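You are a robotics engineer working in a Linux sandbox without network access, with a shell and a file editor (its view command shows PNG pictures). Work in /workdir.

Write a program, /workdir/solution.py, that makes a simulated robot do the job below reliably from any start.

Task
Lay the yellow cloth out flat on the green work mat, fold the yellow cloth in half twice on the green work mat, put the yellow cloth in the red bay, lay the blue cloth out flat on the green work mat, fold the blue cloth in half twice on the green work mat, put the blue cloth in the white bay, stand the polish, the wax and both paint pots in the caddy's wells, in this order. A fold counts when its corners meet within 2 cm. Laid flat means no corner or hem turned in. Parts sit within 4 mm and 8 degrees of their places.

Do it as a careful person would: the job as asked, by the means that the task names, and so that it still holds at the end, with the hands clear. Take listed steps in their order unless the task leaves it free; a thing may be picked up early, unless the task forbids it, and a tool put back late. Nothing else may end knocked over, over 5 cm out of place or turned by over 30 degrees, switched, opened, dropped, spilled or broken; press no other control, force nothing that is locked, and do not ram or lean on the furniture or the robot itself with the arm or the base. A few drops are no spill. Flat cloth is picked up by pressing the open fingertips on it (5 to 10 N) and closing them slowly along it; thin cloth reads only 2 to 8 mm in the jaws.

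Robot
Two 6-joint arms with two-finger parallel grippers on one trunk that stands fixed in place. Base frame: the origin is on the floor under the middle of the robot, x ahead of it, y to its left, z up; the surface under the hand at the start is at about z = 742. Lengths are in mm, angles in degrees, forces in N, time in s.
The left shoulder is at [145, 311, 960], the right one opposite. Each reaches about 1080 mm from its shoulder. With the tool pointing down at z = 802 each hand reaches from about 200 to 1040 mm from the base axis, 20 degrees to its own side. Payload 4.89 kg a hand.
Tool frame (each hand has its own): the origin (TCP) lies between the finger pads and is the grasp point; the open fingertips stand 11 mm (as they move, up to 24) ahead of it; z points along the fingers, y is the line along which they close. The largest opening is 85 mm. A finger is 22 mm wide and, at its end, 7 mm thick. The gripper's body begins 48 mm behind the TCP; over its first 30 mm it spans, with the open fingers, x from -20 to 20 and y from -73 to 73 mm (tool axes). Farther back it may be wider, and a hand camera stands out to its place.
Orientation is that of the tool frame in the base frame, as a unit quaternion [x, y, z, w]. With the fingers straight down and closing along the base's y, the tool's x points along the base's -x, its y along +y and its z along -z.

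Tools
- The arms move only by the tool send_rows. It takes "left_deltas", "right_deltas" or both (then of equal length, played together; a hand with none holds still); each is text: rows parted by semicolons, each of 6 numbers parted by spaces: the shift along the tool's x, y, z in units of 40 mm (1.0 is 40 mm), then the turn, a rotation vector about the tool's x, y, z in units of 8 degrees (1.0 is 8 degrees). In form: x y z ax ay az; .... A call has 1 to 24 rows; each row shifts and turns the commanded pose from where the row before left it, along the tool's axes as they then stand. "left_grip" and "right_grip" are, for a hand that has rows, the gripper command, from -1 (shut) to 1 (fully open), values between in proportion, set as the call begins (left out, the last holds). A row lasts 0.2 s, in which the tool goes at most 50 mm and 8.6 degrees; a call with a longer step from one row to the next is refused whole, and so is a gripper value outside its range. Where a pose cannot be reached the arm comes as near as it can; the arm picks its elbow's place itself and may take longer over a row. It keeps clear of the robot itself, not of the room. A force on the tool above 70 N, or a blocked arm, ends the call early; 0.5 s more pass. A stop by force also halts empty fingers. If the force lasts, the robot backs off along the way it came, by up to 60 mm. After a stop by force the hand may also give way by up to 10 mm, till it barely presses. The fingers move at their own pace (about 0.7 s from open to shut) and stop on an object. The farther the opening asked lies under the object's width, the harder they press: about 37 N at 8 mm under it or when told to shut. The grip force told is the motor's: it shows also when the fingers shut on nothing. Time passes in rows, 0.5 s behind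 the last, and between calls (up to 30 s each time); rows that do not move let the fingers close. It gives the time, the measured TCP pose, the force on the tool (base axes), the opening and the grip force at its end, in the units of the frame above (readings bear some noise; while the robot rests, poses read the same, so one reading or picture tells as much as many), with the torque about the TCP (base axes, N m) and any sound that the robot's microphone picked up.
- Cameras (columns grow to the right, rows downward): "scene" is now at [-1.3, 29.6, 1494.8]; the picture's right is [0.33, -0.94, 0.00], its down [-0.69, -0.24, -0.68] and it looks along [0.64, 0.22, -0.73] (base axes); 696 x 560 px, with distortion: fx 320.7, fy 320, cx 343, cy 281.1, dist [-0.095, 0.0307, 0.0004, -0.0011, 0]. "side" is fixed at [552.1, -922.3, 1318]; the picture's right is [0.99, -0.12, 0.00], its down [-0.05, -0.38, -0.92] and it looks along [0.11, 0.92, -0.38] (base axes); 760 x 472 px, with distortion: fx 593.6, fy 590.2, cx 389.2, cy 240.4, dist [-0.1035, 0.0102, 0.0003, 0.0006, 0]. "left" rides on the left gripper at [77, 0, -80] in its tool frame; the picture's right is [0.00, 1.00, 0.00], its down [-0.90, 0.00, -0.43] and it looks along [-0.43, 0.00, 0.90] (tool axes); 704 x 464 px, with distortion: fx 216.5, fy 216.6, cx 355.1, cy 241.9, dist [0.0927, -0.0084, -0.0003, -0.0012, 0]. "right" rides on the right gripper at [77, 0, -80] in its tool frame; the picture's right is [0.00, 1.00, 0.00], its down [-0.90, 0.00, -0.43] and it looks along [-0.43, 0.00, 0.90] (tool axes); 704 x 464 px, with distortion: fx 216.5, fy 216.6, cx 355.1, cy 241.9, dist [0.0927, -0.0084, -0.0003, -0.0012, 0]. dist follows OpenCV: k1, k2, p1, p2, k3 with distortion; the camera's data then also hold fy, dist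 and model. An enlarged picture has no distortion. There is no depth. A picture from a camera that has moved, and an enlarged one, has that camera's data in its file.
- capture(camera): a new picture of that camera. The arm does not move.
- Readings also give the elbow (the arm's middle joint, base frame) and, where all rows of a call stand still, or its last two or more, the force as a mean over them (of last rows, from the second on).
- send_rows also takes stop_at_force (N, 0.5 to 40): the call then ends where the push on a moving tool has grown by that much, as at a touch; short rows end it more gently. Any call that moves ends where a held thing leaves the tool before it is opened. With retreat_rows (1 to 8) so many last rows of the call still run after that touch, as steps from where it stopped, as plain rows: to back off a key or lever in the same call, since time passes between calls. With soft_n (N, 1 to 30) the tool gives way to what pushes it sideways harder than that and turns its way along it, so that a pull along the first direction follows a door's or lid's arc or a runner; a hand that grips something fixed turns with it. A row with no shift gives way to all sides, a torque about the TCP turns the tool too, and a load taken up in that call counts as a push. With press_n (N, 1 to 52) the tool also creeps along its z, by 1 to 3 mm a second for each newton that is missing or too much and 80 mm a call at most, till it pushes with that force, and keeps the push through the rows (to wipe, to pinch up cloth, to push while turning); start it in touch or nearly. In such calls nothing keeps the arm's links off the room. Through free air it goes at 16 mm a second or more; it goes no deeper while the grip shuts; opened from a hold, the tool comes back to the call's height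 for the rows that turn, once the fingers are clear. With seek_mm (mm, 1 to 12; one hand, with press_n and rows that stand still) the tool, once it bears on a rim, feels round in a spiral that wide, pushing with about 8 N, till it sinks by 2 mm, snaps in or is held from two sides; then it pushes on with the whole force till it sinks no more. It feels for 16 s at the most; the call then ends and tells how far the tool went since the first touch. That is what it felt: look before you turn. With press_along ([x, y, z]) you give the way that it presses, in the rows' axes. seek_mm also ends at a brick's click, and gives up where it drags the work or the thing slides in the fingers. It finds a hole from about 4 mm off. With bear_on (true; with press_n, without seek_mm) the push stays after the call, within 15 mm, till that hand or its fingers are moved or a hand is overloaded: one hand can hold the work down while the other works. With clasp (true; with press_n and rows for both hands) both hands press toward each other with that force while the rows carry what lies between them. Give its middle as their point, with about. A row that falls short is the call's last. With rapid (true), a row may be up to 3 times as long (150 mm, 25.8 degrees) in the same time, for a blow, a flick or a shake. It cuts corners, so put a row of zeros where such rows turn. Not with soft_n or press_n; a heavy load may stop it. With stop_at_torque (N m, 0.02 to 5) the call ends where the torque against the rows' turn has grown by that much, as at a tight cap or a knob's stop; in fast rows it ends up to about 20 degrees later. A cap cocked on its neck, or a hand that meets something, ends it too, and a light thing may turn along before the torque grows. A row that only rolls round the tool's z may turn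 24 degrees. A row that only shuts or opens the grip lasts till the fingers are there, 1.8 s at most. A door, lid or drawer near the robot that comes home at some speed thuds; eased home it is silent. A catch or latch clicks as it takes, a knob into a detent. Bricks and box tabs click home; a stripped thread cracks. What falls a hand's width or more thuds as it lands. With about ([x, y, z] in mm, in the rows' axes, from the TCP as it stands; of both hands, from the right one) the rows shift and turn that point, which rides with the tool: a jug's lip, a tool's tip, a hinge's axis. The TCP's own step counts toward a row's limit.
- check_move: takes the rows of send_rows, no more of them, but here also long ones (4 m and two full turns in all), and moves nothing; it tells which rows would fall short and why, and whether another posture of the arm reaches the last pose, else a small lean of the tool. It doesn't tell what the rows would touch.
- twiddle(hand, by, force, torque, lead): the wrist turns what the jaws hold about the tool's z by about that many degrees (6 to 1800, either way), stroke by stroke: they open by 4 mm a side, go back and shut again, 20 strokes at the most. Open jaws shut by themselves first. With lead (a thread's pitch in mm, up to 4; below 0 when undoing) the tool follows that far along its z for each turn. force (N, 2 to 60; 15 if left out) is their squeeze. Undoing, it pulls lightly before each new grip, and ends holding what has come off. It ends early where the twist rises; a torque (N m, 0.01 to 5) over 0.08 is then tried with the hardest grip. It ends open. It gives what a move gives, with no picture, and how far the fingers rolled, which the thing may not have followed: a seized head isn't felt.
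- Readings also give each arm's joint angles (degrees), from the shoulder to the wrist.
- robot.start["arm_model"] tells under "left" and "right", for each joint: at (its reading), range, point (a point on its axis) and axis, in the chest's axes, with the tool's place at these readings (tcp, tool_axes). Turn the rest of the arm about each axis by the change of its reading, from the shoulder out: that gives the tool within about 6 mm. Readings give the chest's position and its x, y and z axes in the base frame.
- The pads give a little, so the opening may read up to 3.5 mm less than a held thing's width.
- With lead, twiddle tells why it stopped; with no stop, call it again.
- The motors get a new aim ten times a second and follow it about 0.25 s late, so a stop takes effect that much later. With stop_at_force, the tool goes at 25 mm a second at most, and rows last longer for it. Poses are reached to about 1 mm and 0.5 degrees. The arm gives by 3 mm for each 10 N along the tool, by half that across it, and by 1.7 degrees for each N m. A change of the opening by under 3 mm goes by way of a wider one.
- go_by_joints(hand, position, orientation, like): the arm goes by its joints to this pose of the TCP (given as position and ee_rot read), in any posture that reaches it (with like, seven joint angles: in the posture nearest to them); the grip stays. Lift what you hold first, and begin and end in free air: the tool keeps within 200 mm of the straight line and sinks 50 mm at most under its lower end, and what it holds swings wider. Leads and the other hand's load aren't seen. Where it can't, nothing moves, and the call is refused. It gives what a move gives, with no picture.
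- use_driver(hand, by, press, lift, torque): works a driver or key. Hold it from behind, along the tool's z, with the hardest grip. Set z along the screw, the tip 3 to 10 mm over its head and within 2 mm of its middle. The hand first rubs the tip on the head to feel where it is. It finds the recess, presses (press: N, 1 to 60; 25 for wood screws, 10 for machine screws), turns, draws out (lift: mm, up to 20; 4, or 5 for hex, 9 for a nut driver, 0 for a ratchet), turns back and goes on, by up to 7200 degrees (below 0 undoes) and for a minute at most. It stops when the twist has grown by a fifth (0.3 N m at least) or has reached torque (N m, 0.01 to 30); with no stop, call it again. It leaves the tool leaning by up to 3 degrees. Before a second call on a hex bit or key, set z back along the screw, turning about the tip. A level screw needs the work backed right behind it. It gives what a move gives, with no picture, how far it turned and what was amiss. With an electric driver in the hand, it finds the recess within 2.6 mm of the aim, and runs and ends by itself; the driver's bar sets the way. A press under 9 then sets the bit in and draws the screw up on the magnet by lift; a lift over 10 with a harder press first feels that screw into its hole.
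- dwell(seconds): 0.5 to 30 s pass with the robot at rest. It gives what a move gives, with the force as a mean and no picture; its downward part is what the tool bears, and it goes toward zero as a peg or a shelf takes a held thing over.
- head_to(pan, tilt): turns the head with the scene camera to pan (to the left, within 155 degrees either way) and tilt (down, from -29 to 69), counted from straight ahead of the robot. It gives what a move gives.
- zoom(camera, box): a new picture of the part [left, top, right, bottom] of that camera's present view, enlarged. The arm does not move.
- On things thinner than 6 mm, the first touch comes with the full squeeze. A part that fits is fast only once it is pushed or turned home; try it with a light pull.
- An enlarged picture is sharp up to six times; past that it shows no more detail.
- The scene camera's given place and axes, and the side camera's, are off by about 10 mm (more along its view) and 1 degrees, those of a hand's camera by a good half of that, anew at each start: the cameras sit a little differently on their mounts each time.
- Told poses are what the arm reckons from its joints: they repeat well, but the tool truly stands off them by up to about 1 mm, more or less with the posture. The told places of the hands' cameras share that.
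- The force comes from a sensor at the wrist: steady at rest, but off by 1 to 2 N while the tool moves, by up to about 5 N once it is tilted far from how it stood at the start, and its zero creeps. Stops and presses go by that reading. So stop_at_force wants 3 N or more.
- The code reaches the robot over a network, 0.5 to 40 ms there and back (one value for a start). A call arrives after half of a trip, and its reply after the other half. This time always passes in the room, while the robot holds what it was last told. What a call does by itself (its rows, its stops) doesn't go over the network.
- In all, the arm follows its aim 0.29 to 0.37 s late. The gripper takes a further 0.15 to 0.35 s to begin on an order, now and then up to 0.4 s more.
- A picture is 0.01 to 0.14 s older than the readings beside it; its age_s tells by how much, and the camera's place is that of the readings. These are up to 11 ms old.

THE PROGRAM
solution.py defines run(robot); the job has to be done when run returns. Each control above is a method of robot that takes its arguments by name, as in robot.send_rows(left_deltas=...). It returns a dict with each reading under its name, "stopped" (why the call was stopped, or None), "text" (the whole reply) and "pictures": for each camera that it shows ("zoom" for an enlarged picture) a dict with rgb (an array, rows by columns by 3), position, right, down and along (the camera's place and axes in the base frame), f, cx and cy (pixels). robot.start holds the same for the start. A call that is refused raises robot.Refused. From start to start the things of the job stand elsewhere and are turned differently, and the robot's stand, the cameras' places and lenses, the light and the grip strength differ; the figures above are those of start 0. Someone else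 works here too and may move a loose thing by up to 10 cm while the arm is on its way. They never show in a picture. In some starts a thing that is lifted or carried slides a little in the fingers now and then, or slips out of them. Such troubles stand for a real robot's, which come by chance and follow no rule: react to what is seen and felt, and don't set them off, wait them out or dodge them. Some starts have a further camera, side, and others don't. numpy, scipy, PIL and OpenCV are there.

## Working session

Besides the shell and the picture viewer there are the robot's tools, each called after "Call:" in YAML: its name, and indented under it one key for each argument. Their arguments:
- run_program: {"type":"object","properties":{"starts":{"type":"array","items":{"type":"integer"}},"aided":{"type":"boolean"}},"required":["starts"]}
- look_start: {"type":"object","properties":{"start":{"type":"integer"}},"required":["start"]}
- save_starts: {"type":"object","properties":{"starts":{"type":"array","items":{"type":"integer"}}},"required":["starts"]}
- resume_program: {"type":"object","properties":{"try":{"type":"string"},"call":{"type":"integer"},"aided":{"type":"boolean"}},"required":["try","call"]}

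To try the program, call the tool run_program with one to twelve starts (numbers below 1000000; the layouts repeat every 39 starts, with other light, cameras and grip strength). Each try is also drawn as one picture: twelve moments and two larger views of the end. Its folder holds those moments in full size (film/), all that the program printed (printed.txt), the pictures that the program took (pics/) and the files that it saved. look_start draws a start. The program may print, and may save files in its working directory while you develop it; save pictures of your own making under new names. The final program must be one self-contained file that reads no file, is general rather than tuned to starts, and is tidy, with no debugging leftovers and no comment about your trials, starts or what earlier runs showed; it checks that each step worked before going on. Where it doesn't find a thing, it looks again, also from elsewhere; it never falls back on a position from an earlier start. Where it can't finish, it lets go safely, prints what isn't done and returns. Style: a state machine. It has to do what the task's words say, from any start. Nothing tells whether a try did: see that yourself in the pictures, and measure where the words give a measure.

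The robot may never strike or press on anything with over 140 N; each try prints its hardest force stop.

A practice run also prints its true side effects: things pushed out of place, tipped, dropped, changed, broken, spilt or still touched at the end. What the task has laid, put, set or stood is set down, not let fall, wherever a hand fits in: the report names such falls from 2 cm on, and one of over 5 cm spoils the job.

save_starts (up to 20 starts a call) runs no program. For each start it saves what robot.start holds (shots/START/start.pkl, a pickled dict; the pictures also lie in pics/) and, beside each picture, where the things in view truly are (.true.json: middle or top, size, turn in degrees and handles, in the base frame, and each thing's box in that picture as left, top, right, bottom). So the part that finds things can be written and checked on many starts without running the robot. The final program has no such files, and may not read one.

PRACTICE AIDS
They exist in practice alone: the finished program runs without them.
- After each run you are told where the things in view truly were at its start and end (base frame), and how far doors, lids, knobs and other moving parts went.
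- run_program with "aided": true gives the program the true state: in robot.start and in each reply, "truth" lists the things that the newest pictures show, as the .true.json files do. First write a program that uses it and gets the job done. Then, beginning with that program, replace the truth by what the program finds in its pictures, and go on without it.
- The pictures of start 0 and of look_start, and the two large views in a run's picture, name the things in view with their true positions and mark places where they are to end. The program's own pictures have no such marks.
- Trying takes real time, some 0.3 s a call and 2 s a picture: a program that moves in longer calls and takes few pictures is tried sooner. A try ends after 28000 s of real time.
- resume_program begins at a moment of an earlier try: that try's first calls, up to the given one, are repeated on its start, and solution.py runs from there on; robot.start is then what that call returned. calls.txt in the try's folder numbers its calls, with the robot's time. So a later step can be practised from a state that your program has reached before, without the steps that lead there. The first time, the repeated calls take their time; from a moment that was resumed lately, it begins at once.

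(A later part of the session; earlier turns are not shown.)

View /tmp/m.png

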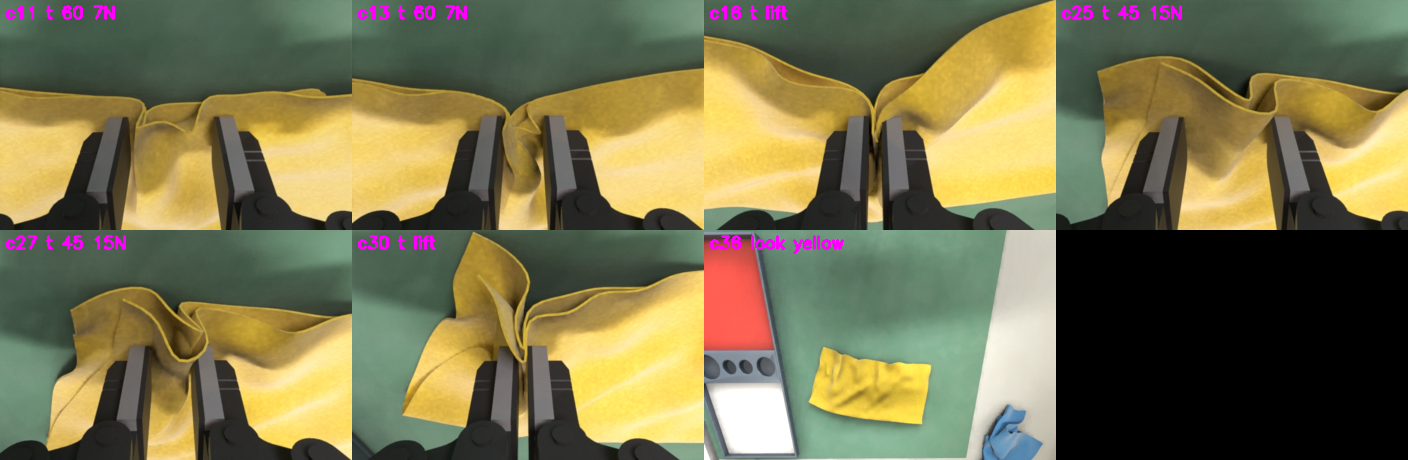

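```bash
cd /workdir && ls && ls dev src && wc -l src/*.py && cat src/a_core.py
```

```text
dev
pics
runs
shots
solution.py
src
start0
dev:
dbg.py
e1.py
e10.py
e11.py
e12.py
e13.py
e14.py
e15.py
e2.py
e3.py
e4.py
e5.py
e6.py
e7.py
e8.py
e9.py
ed.py
kin.py
last.sh
ld.py
lib0.py
lib1.py
log.sh
looks.py
mk.sh
montage.py
res.py
sol.py
tab.py
tab2.py
tagged.py
tail.sh
vis.py

src:
a_core.py
b_survey.py
c_things.py
d_outline.py
e_bench.py
f_cloth.py
  319 src/a_core.py
  111 src/b_survey.py
   97 src/c_things.py
   75 src/d_outline.py
  215 src/e_bench.py
  150 src/f_cloth.py
  967 total
import itertools
from collections import namedtuple

import cv2
import numpy as np
from scipy.ndimage import gaussian_filter1d, maximum_filter1d
from scipy.optimize import least_squares
from scipy.spatial.transform import Rotation

LEFT, RIGHT = "left", "right"
HANDS = (LEFT, RIGHT)
MAT_Z = 742.0
MAT_HALF = np.array([227.0, 309.0])
WALL_OFFSET = 545.0             # from the mat's middle to the wall on its left
WORK_FAR = 198.0                # the cloths need the mat up to so far behind its middle
TIP = 24.0                      # the shut fingertips' lead over the TCP
CLEAR = 115.0                   # fingertips so high pass over all that stands on the table
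SQUARE = np.array([[-1.0, -1.0], [1.0, -1.0], [1.0, 1.0], [-1.0, 1.0]])


# ---------------------------------------------------------------- geometry

def norm(v):
    return float(np.linalg.norm(v))


def unit(v):
    return np.asarray(v, float) / max(norm(v), 1e-9)


def bearing(v):
    return float(np.degrees(np.arctan2(v[1], v[0])))


def heading(degrees):
    return np.array([np.cos(np.radians(degrees)), np.sin(np.radians(degrees))])


def across(v):
    """The plane vector turned by a quarter turn to the left."""
    return np.array([-v[1], v[0]])


def wrap(degrees, period=360.0):
    return (degrees + period / 2) % period - period / 2


def turned(points, degrees):
    x = heading(degrees)
    return np.asarray(points, float) @ np.array([x, across(x)])


def gap_to_segment(points, a, b):
    points = np.asarray(points, float)
    share = np.clip((points - a) @ (b - a) / max(norm(b - a) ** 2, 1e-9), 0, 1)
    return np.linalg.norm(points - a - share[..., None] * (b - a), axis=-1)


def at_height(points, height):
    """Plane points as points in space, so high over the mat."""
    points = np.asarray(points, float)
    z = np.broadcast_to(MAT_Z + height, points.shape[:-1])
    return np.concatenate([points, z[..., None]], axis=-1)


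def pose(xy, height, yaw=0.0, pitch=0.0, roll=0.0):
    """A hand's pose: the place of the shut fingertips, their height over the mat, and angles.

    At yaw 0 the fingers close along y and the camera is on the robot's side. Pitch swings the
    fingertips forward about the closing line, roll swings them to the left along it.
    """
    return np.array([xy[0], xy[1], height, yaw, pitch, roll], float)


def raised(p, by):
    return p + np.array([0, 0, by, 0, 0, 0])


def shifted(p, by):
    return p + np.array([by[0], by[1], 0, 0, 0, 0])


RIGHT_REST = pose([400, -400], 200, 60)
DOWNWARD = np.diag([-1.0, 1.0, -1.0])


def tool_frame(p):
    """The TCP and the tool's axes for a pose."""
    axes = Rotation.from_euler("ZYX", [p[3], -p[4], p[5]], degrees=True).as_matrix() @ DOWNWARD
    return at_height(p[:2], p[2]) - TIP * axes[:, 2], axes


def tilted(p, lean):
    """The pose with the fingertips swung toward a plane direction, by its length in degrees."""
    turn = Rotation.from_rotvec([lean[1], -lean[0], 0], degrees=True).as_matrix()
    yaw, nod, roll = Rotation.from_matrix(turn @ tool_frame(p)[1] @ DOWNWARD).as_euler("ZYX", degrees=True)
    return pose(p, p[2], p[3] + wrap(yaw - p[3]), -nod, roll)


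def arm_shape(hand, p):
    """The arm's azimuth, its stretch from shoulder to wrist, and the wrist housing's place."""
    side = 1 if hand == LEFT else -1
    shoulder = np.array([60.0, 420.0 * side, 960.0])
    tcp, axes = tool_frame(p)
    wrist = tcp - 242 * axes[:, 2] - shoulder
    azimuth = bearing(wrist) + side * np.degrees(np.arcsin(134 / max(norm(wrist[:2]), 134)))
    lateral = np.append(heading(azimuth + 90), 0)
    housing = wrist + 134 * side * lateral - 100 * unit(np.cross(axes[:, 2], lateral))
    return azimuth, norm(housing), shoulder + housing


# ---------------------------------------------------------------- the arms

class Setback(Exception):
    """A step did not come off; the job goes on from a fresh look."""


class Slipped(Setback):
    """What a hand held has left it."""


class Arms:
    """Moves the hands through poses and keeps the newest readings."""

    def __init__(self, robot):
        self.robot = robot
        self.readings = dict(robot.start)
        self.aims = {hand: self.pose(hand) for hand in HANDS}
        self.wall_y = np.inf

    def width(self, hand):
        return self.readings[hand + "_width"]

    def force(self, hand):
        """The force on the hand; as a mean, where the last call ended at rest."""
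        return np.array(self.readings.get(hand + "_mean force", self.readings[hand + "_wrist_force"]), float)

    def pose(self, hand):
        axes = Rotation.from_quat(self.readings[hand + "_ee_rot"]).as_matrix()
        tips = np.array(self.readings[hand + "_position"]) + TIP * axes[:, 2]
        yaw, nod, roll = Rotation.from_matrix(axes @ DOWNWARD).as_euler("ZYX", degrees=True)
        p = pose(tips, tips[2] - MAT_Z, yaw, -nod, roll)
        azimuth = arm_shape(hand, p)[0]
        p[3] = azimuth + wrap(yaw - azimuth)
        return p

    def reaches(self, hand, p):
        """Whether the arm gets to the pose, with wrist, fingers and camera clear of the wall."""
        azimuth, stretch, housing = arm_shape(hand, p)
        tcp, axes = tool_frame(p)
        outermost = max(housing[1] + 75, (tcp + axes @ [90, 0, -90])[1] + 40,
                        (tcp - 242 * axes[:, 2])[1] + 70, tcp[1] + 80)
        return 150 < stretch < 805 and abs(p[3] - azimuth) < 160 and outermost < self.wall_y

    def leaned(self, hand, p):
        """The pose, with the tool leaning as far from or toward the arm's base as reach needs."""
        radial = np.r_[0, 0, 0, 0, heading(arm_shape(hand, p)[0] - p[3])]
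        for lean in sorted(range(-44, 45, 4), key=abs):
            if self.reaches(hand, p + lean * radial):
                return p + lean * radial
        return None

    def pitched(self, hand, poses, most=32):
        """The poses with the least common pitch that brings them all within reach."""
        for pitch in sorted(range(-most, most + 1, 4), key=abs):
            tried = [p + [0, 0, 0, 0, pitch, 0] for p in poses]
            if all(self.reaches(hand, p) for p in tried):
                return tried
        return None

    def follow(self, stations, step=45.0, opening=None, rest=1, **options):
        """Takes the hands through stations ({hand: pose}, optionally with its own "step").

        Returns why the robot stopped early, if that was asked for; other stops are setbacks.
        """
        hands = [h for h in HANDS if any(h in station for station in stations)]
        tracks = {h: [self.aims[h]] for h in hands}
        for station in stations:
            ends = {h: (tracks[h][-1], station.get(h, tracks[h][-1])) for h in hands}
            count = max(max(norm(b[:3] - a[:3]) / station.get("step", step),
                            np.abs(b[3:] - a[3:]).sum() / 8.4) for a, b in ends.values())
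            for h, (a, b) in ends.items():
                tracks[h].extend(np.linspace(a, b, int(np.ceil(count)) + 1)[1:])
        tracks = {h: track + [track[-1]] * rest for h, track in tracks.items()}
        for first in range(0, len(tracks[hands[0]]) - 1, 24):
            why = self._send({h: track[first:first + 25] for h, track in tracks.items()}, opening, options)
            if why and "as was asked" in why:
                return why
            if why:
                raise (Slipped if "left the tool" in why else Setback)(why)
        return None

    def move(self, hand, *poses, **options):
        return self.follow([{hand: p} for p in poses], **options)

    def travel(self, goals, opening=None, rest=1):
        """Takes hands up, over the things on the table and down to their goals ({hand: pose})."""
        def aloft(hand, p):
            high = raised(p, max(CLEAR - p[2], 0))
            leaned = self.leaned(hand, high)
            return high if leaned is None else leaned

        self.follow([{h: aloft(h, self.aims[h]) for h in goals},
                     {h: aloft(h, p) for h, p in goals.items()}, goals], opening=opening, rest=rest)

    def stay(self, hands, rows=1, opening=None, **options):
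        """Holds still, while the fingers move or the tool presses."""
        return self.follow([{h: self.aims[h] for h in hands}], opening=opening, rest=rows, **options)

    def feel(self, hand, goal, step, force):
        """Moves till the goal or a touch that a second try confirms; tells whether it touched."""
        touch = None
        while self.move(hand, goal, step=step, stop_at_force=force):
            if touch is not None and norm(self.pose(hand)[:3] - goal[:3]) > norm(touch - goal[:3]) - 1.5:
                return True
            touch = self.pose(hand)[:3]
        return False

    @staticmethod
    def _deltas(tracks):
        texts = {}
        for hand, track in tracks.items():
            frames = [tool_frame(p) for p in track]
            rows = [np.r_[axes.T @ (to - tcp) / 40,
                          Rotation.from_matrix(axes.T @ to_axes).as_rotvec(degrees=True) / 8]
                    for (tcp, axes), (to, to_axes) in zip(frames, frames[1:])]
            texts[hand + "_deltas"] = "; ".join(" ".join(f"{v:.4f}" for v in row) for row in rows)
        return texts

    def _send(self, tracks, opening, options):
        call = {**self._deltas(tracks), **options}
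        if opening is not None:
            call.update({hand + "_grip": float(np.clip(opening / 42.5 - 1, -1, 1)) for hand in tracks})
        reply = self.robot.send_rows(**call)
        self.readings = reply
        self.aims.update({hand: track[-1] for hand, track in tracks.items()})
        for hand in HANDS:
            reached = self.pose(hand)
            if reply["stopped"] or hand in tracks and ("press_n" in options or norm(reached - self.aims[hand]) > 4):
                self.aims[hand] = reached
        return reply["stopped"]


# ---------------------------------------------------------------- pictures

class View:
    """A picture with its camera; mount corrects the told place and axes (mm, degrees)."""

    def __init__(self, picture, mount=np.zeros(6)):
        self.picture = picture
        told = np.column_stack([picture["right"], picture["down"], picture["along"]])
        self.place = np.asarray(picture["position"]) + told @ mount[:3]
        self.axes = told @ Rotation.from_rotvec(mount[3:], degrees=True).as_matrix()
        self.focal = np.array([picture["f"], picture.get("fy", picture["f"])])
        self.centre = np.array([picture["cx"], picture["cy"]])
        self.dist = np.asarray(picture.get("dist", np.zeros(5)), float)
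        self.rgb = np.ascontiguousarray(picture["rgb"])
        self.size = np.array(self.rgb.shape[1::-1])

    def _distort(self, ideal):
        k1, k2, p1, p2, k3 = self.dist
        x, y = ideal[..., 0], ideal[..., 1]
        r2 = np.minimum(x * x + y * y, 5.0)
        gain = 1 + r2 * (k1 + r2 * (k2 + r2 * k3))
        return np.stack([x * gain + 2 * p1 * x * y + p2 * (r2 + 2 * x * x),
                         y * gain + 2 * p2 * x * y + p1 * (r2 + 2 * y * y)], axis=-1)

    def pixels(self, points):
        local = (np.asarray(points, float) - self.place) @ self.axes
        ideal = np.clip(local[..., :2] / np.maximum(local[..., 2:], 1e-3), -20, 20)
        return self._distort(ideal) * self.focal + self.centre

    def ground(self, pixels, height=0.0):
        """Where the pixels' rays meet the level so high over the mat."""
        seen = (np.asarray(pixels, float) - self.centre) / self.focal
        ideal = seen.copy()
        for _ in range(12 if self.dist.any() else 0):
            ideal += 0.8 * (seen - self._distort(ideal))
        rays = ideal @ self.axes[:, :2].T + self.axes[:, 2]
        drop = np.minimum(rays[..., 2:], -1e-3)
        return self.place[:2] + rays[..., :2] * (MAT_Z + height - self.place[2]) / drop

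    def shows(self, points):
        """Which of the points lie within the picture."""
        uv = self.pixels(points)
        return ((uv > 2) & (uv < self.size - 3)).all(axis=-1)

    def sample(self, points, image=None, outside=0):
        """The picture's values (or those of an image like it) at a 2-D array of points."""
        uv = self.pixels(points).astype(np.float32)
        return cv2.remap(self.rgb if image is None else image, uv[..., 0], uv[..., 1],
                         cv2.INTER_LINEAR, borderValue=outside)


class Eye:
    """The left hand's camera."""

    def __init__(self, arms):
        self.arms = arms
        self.mount = np.zeros(6)
        self.lens = arms.robot.capture(camera=LEFT)["pictures"][LEFT]
        tcp, axes = tool_frame(arms.pose(LEFT))
        self.seat = {name: axes.T @ self.lens[name] for name in ("right", "down", "along")}
        self.offset = axes.T @ (self.lens["position"] - tcp)

    def whole(self):
        return View(self.arms.robot.capture(camera=LEFT)["pictures"][LEFT], self.mount)

    def enlarged(self, centre, half, height=0.0):
        """An enlarged picture of the level square round the centre."""
        tcp, axes = tool_frame(self.arms.pose(LEFT))
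        camera = {**self.lens, **{name: axes @ v for name, v in self.seat.items()},
                  "position": tcp + axes @ self.offset}
        view = View(camera, self.mount)
        pixels = view.pixels(at_height(centre + half * SQUARE, height))
        low = np.clip(pixels.min(axis=0), 0, view.size - 40)
        high = np.clip(pixels.max(axis=0), low + 40, view.size)
        reply = self.arms.robot.zoom(camera=LEFT, box=[int(v) for v in (*low, *high)])
        return View(reply["pictures"]["zoom"], self.mount)
```

```bash
cd /workdir && cat src/f_cloth.py && cat src/d_outline.py
```

```text
# ---------------------------------------------------------------- handling a cloth

LANE_Y = 60.0                   # the middle of the strip of the mat on which cloths are laid
OUTWARD = {LEFT: 1, RIGHT: -1}
Bite = namedtuple("Bite", "place inward")


class Cloth:
    """Spreads, folds and puts away the cloth of one colour."""

    def __init__(self, bench, colour):
        self.bench, self.arms, self.colour = bench, bench.arms, colour
        self.outline = None
        self.random = np.random.default_rng(0)

    def look(self, offset=(0, 100), half=235, height=400):
        """Takes the outline from above, with the hands clear of the cloth."""
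        bench, centre = self.bench, self.bench.mat.at(offset)
        poses = [pose(centre + [60, 0], h) for h in range(height, height - 101, -20)]
        above = next((p for p in poses if self.arms.reaches(LEFT, p)), None)
        above = bench.vantage(poses[-1][:2], poses[-1][2]) if above is None else above
        self.arms.travel({LEFT: above, RIGHT: pose(bench.mat.at([-170, -260]), 260, 60)}, 85)
        rim = cloth_rim(bench.eye.enlarged(centre, half), self.colour, centre, half + 100, bench.caddy)
        self.outline = None if rim is None else Outline(rim)
        return self.outline

    def pinch_pose(self, hand, bite, natural):
        """The pose to pinch a bite with a yaw near the natural one, and what speaks against it."""
        ideal = natural + wrap(bearing(bite.inward) + 90 - natural, 180)
        choices = []
        for turn in range(-45, 46, 15):
            ends = self.arms.pitched(hand, [pose(bite.place, h, ideal + turn) for h in (0, 60)])
            if ends is not None:
                heel = np.clip(ends[0][4], -8, 8) * heading(ideal + turn)
                choices.append(((turn / 60) ** 2 + (ends[0][4] / 50) ** 2, shifted(ends[0], heel)))
        return min(choices, key=lambda choice: choice[0], default=(np.inf, None))

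    def pinch(self, poses, opening=30.0):
        """Presses the open fingertips on the cloth and closes them along it."""
        arms = self.arms
        arms.travel({h: raised(p, 55) for h, p in poses.items()}, opening, rest=0)
        for extra in (0.0, 0.7):
            arms.follow([{h: raised(p, 7 + 11 * np.sin(np.radians(abs(p[4])))) for h, p in poses.items()}],
                        step=20, rest=0)
            for hand, p in poses.items():
                arms.feel(hand, raised(p, -7), 2, 3)
            push = {h: extra + np.interp(arm_shape(h, p)[1], [400, 500], [0.5, 1.5]) for h, p in poses.items()}
            arms.follow([{h: raised(arms.aims[h], -push[h]) for h in poses}], rest=0)
            z = [arms.pose(h)[2].round(1) for h in poses]  # DBG
            arms.stay(poses, 1, opening=0)
            DBG('   shut', z, *[(h[0], arms.width(h), arms.force(h)[2]) for h in poses])
            poses = {h: p for h, p in poses.items() if arms.width(h) < 1.5}
            if not poses:
                return
            arms.follow([{h: raised(p, 25) for h, p in poses.items()}], step=20, rest=0)
            arms.stay(poses, 1, opening=opening)
        raise Setback("the fingers missed the cloth")

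    def let_go(self, hands, opening=30.0):
        arms = self.arms
        arms.stay(hands, 3, opening=opening)
        arms.follow([{h: arms.aims[h] - np.r_[50 * tool_frame(arms.aims[h])[1][:, 2], 0, 0, 0]
                      for h in hands}], step=20, rest=0)

    def station(self, poses, step):
        """A station for Arms.follow, with the tools leaning where reach needs it."""
        leaned = {h: self.arms.leaned(h, p) for h, p in poses.items()}
        return {**{h: poses[h] if p is None else p for h, p in leaned.items()}, "step": step}

    def trail(self, grip):
        """Lifts the cloth by one point till it hangs, and trails it out across the mat."""
        mat, yaw = self.bench.mat, -90.0 if grip[3] < 30 else 90.0
        self.pinch({LEFT: grip})
        start = mat.at([-70, -80])
        way = [(grip[:2] + 0.15 * (start - grip[:2]) - [30, 0], 120, grip[3], 25),
               (grip[:2] + 0.4 * (start - grip[:2]) - [30, 0], 370, grip[3], 35),
               (start + [0, 30], 370, yaw, 20), (start, 370, yaw, 8)]
        way += [(mat.at([-70, y]), h, yaw, 22) for y, h in ((-50, 335), (30, 290), (130, 205), (260, 50), (290, 20))]
        self.arms.follow([self.station({LEFT: pose(xy, h, turn)}, step) for xy, h, turn, step in way])
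        self.let_go([LEFT])

    def choose_point(self, prefer):
        """The best pinch for one hand: at a likely corner, far along the preferred direction."""
        choices = []
        for vertex in self.outline.vertices:
            cost, grip = self.pinch_pose(LEFT, Bite(vertex.place + 13 * vertex.inward, vertex.inward), 0)
            if grip is not None and self.outline.depth(vertex.place + 28 * vertex.inward) > 6:
                choices.append((vertex.corner + vertex.place @ prefer / 100 - cost
                                + self.random.normal(0, 0.1), grip))
        return max(choices, key=lambda choice: choice[0])[1] if choices else None

    def choose_pair(self):
        """The best pinches for both hands: at two likely corners, at best the ends of one hem."""
        choices = []
        for right, left in itertools.permutations(self.outline.vertices, 2):
            span, turn = norm(left.place - right.place), wrap(bearing(left.place - right.place) - 90)
            if span < 135 or not -80 < turn < 100:
                continue
            costs, grips = zip(*(self.pinch_pose(h, Bite(v.place + 13 * v.inward, v.inward), turn - 90 * OUTWARD[h])
                                 for h, v in ((LEFT, left), (RIGHT, right))))
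            hem = ramp(self.outline.waviness(left, right), 25, 10) * ramp(abs(span - 240), 45, 20)
            merit = ((left.corner + right.corner) * (1 + 0.5 * hem) + 0.7 * hem + min(span, 260) / 200
                     - 2 * left.corner * right.corner * ramp(span, 255, 275) - sum(costs)
                     - (turn / 150) ** 2 + self.random.normal(0, 0.1))
            if np.isfinite(merit):
                choices.append((merit, dict(zip(HANDS, grips))))
        return max(choices, key=lambda choice: choice[0])[1] if choices else None

    def abreast(self, x, height, span, trailing=0.0, y=LANE_Y):
        """Both hands side by side over the lane, leaning apart, the fingertips trailing."""
        mat = self.bench.mat
        return {h: pose(mat.at([x, y + OUTWARD[h] * span / 2]), height, mat.yaw - 90 * OUTWARD[h],
                        SPLAY[h], -trailing * OUTWARD[h]) for h in HANDS}

    def spread(self, grips):
        """Lifts the cloth by two points, draws it taut between them and lays it along the lane."""
        arms, mat = self.arms, self.bench.mat
        end = next((x for x in range(140, 40, -10)
                    if all(arms.reaches(h, p) for h, p in self.abreast(x, 60, 220, TRAILING).items())), 40)
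        start = end - 350
        self.pinch(grips)
        line = grips[LEFT][:2] - grips[RIGHT][:2]
        middle = grips[RIGHT][:2] + line / 2
        span, turn = norm(line) - 8, wrap(bearing(line) - 90 - mat.yaw)
        aloft, stations = self.abreast(start + 40, 290, span), []
        for share, height in ((0, 40), (0.1, 120), (0.25, 200), (0.5, 270), (0.75, 290), (1, 290)):
            centre = middle + share * (mat.at([start + 40, LANE_Y]) - middle)
            reach = heading(mat.yaw + 90 + (1 - share) * turn) * span / 2
            stations.append(self.station({h: np.r_[centre + OUTWARD[h] * reach, height,
                                                   grips[h][3:] + share * (aloft[h][3:] - grips[h][3:])]
                                          for h in HANDS}, 28))
        arms.follow(stations, rest=2)
        DBG('   aloft', span, *[(arms.width(h), arms.force(h), arms.pose(h) - stations[-1][h]) for h in HANDS])
        arms.feel(RIGHT, shifted(arms.aims[RIGHT], turned([0, span - 335], mat.yaw)), 4, 3.5)
        span = norm(arms.pose(LEFT)[:2] - arms.pose(RIGHT)[:2]) - 5
        DBG('   taut', span, *[(arms.width(h), arms.force(h)) for h in HANDS])
        y = max(LANE_Y, span / 2 - 60)
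        way = ((0, 290, 0, 15), (20, 250, 0, 15), (70, 215, 0.1, 18), (170, 135, 0.5, 22),
               (290, 35, 1, 22), (350, RELEASE, 1, 15))
        arms.follow([self.station(self.abreast(start + x, height, span, share * TRAILING, y), step)
                     for x, height, share, step in way])
        DBG('   laid', end, *[(arms.width(h), arms.force(h), arms.pose(h)) for h in HANDS])
        self.let_go(HANDS)


SPLAY = {LEFT: 15.0, RIGHT: 25.0}
TRAILING = 30.0
RELEASE = 18.0


# ---------------------------------------------------------------- a cloth's outline

SIDE = 250.0
Vertex = namedtuple("Vertex", "index place inward angle corner")


def ramp(value, zero, one):
    return float(np.clip((value - zero) / (one - zero), 0, 1))


def cloth_rim(view, colour, centre, half, caddy, height=2.0):
    """The rim of the largest patch of that colour: anticlockwise, a point to each mm."""
    points = grid(centre, half, 1.0)
    top = cv2.GaussianBlur(view.sample(at_height(points, height), balanced(view.rgb)), (0, 0), 0.8)
    over_caddy = (np.abs(caddy.offsets(points)) < CADDY_HALF + 12).all(axis=-1)
    mask = colour_mask(top, colour, np.where(over_caddy, 1.0, 0.55)).astype(np.uint8)
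    mask = cv2.morphologyEx(cv2.medianBlur(mask, 3), cv2.MORPH_CLOSE, np.ones((3, 3)))
    mask = largest_patch(mask)
    if mask.sum() < 3000:
        return None
    contour = cv2.findContours(mask.astype(np.uint8), cv2.RETR_EXTERNAL, cv2.CHAIN_APPROX_NONE)[0][0]
    rim = gaussian_filter1d(points[contour[:, 0, 1], contour[:, 0, 0]], 1.0, axis=0, mode="wrap")
    if cv2.contourArea(rim.astype(np.float32), oriented=True) < 0:
        rim = rim[::-1]
    run = np.r_[0, np.cumsum(np.linalg.norm(np.diff(rim, axis=0), axis=1))]
    return np.column_stack([np.interp(np.arange(run[-1]), run, column) for column in rim.T])


class Outline:
    """What a cloth's rim, seen from above, tells about how it lies."""

    def __init__(self, rim):
        self.rim = rim
        self.contour = rim.astype(np.float32)
        self.open = cv2.contourArea(self.contour) / SIDE ** 2
        centre, size, angle = cv2.minAreaRect(self.contour)
        self.frame = Frame(centre, wrap(angle, 90))
        self.half = np.abs(self.frame.offsets(rim)).max(axis=0)
        self.vertices = self._vertices()

    def _chords(self, near, far):
        def ahead(by):
            return np.roll(self.rim, -by, axis=0) @ [1, 1j]
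        return ahead(-near) - ahead(-far), ahead(far) - ahead(near)

    def _turning(self, near, far):
        before, after = self._chords(near, far)
        return np.angle(after / before, deg=True)

    def _vertices(self):
        """The rim's points, each with how much it looks like one of the cloth's own corners."""
        turning, fine, wide = self._turning(0, 12), self._turning(1, 7), self._turning(4, 24)
        before, after = self._chords(3, 20)
        vertices = []
        for i in np.flatnonzero((turning > 24) & (turning == maximum_filter1d(turning, 29, mode="wrap"))):
            inward = 1j * (before[i] / abs(before[i]) + after[i] / abs(after[i]))
            corner = ramp(fine[i], 50, 75) * ramp(wide[i], 55, 78) * (0.4 + 0.6 * ramp(wide[i], 135, 108))
            vertices.append(Vertex(i, self.rim[i], unit([inward.real, inward.imag]), 180 - wide[i], corner))
        return vertices

    def depth(self, point):
        """How far inside the rim a point lies."""
        return cv2.pointPolygonTest(self.contour, (float(point[0]), float(point[1])), True)

    def waviness(self, a, b):
        """How far the rim between two vertices strays from the straight line, on its straighter side."""
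        gaps = np.roll(gap_to_segment(self.rim, a.place, b.place), -a.index)
        return min(part.max() for part in np.split(gaps, [(b.index - a.index) % len(gaps)]))

    def corner_gaps(self):
        """How far the rim stays from each corner of its enclosing rectangle."""
        corners = self.frame.at(SQUARE * self.half)
        return np.linalg.norm(self.rim - corners[:, None], axis=-1).min(axis=1)
```

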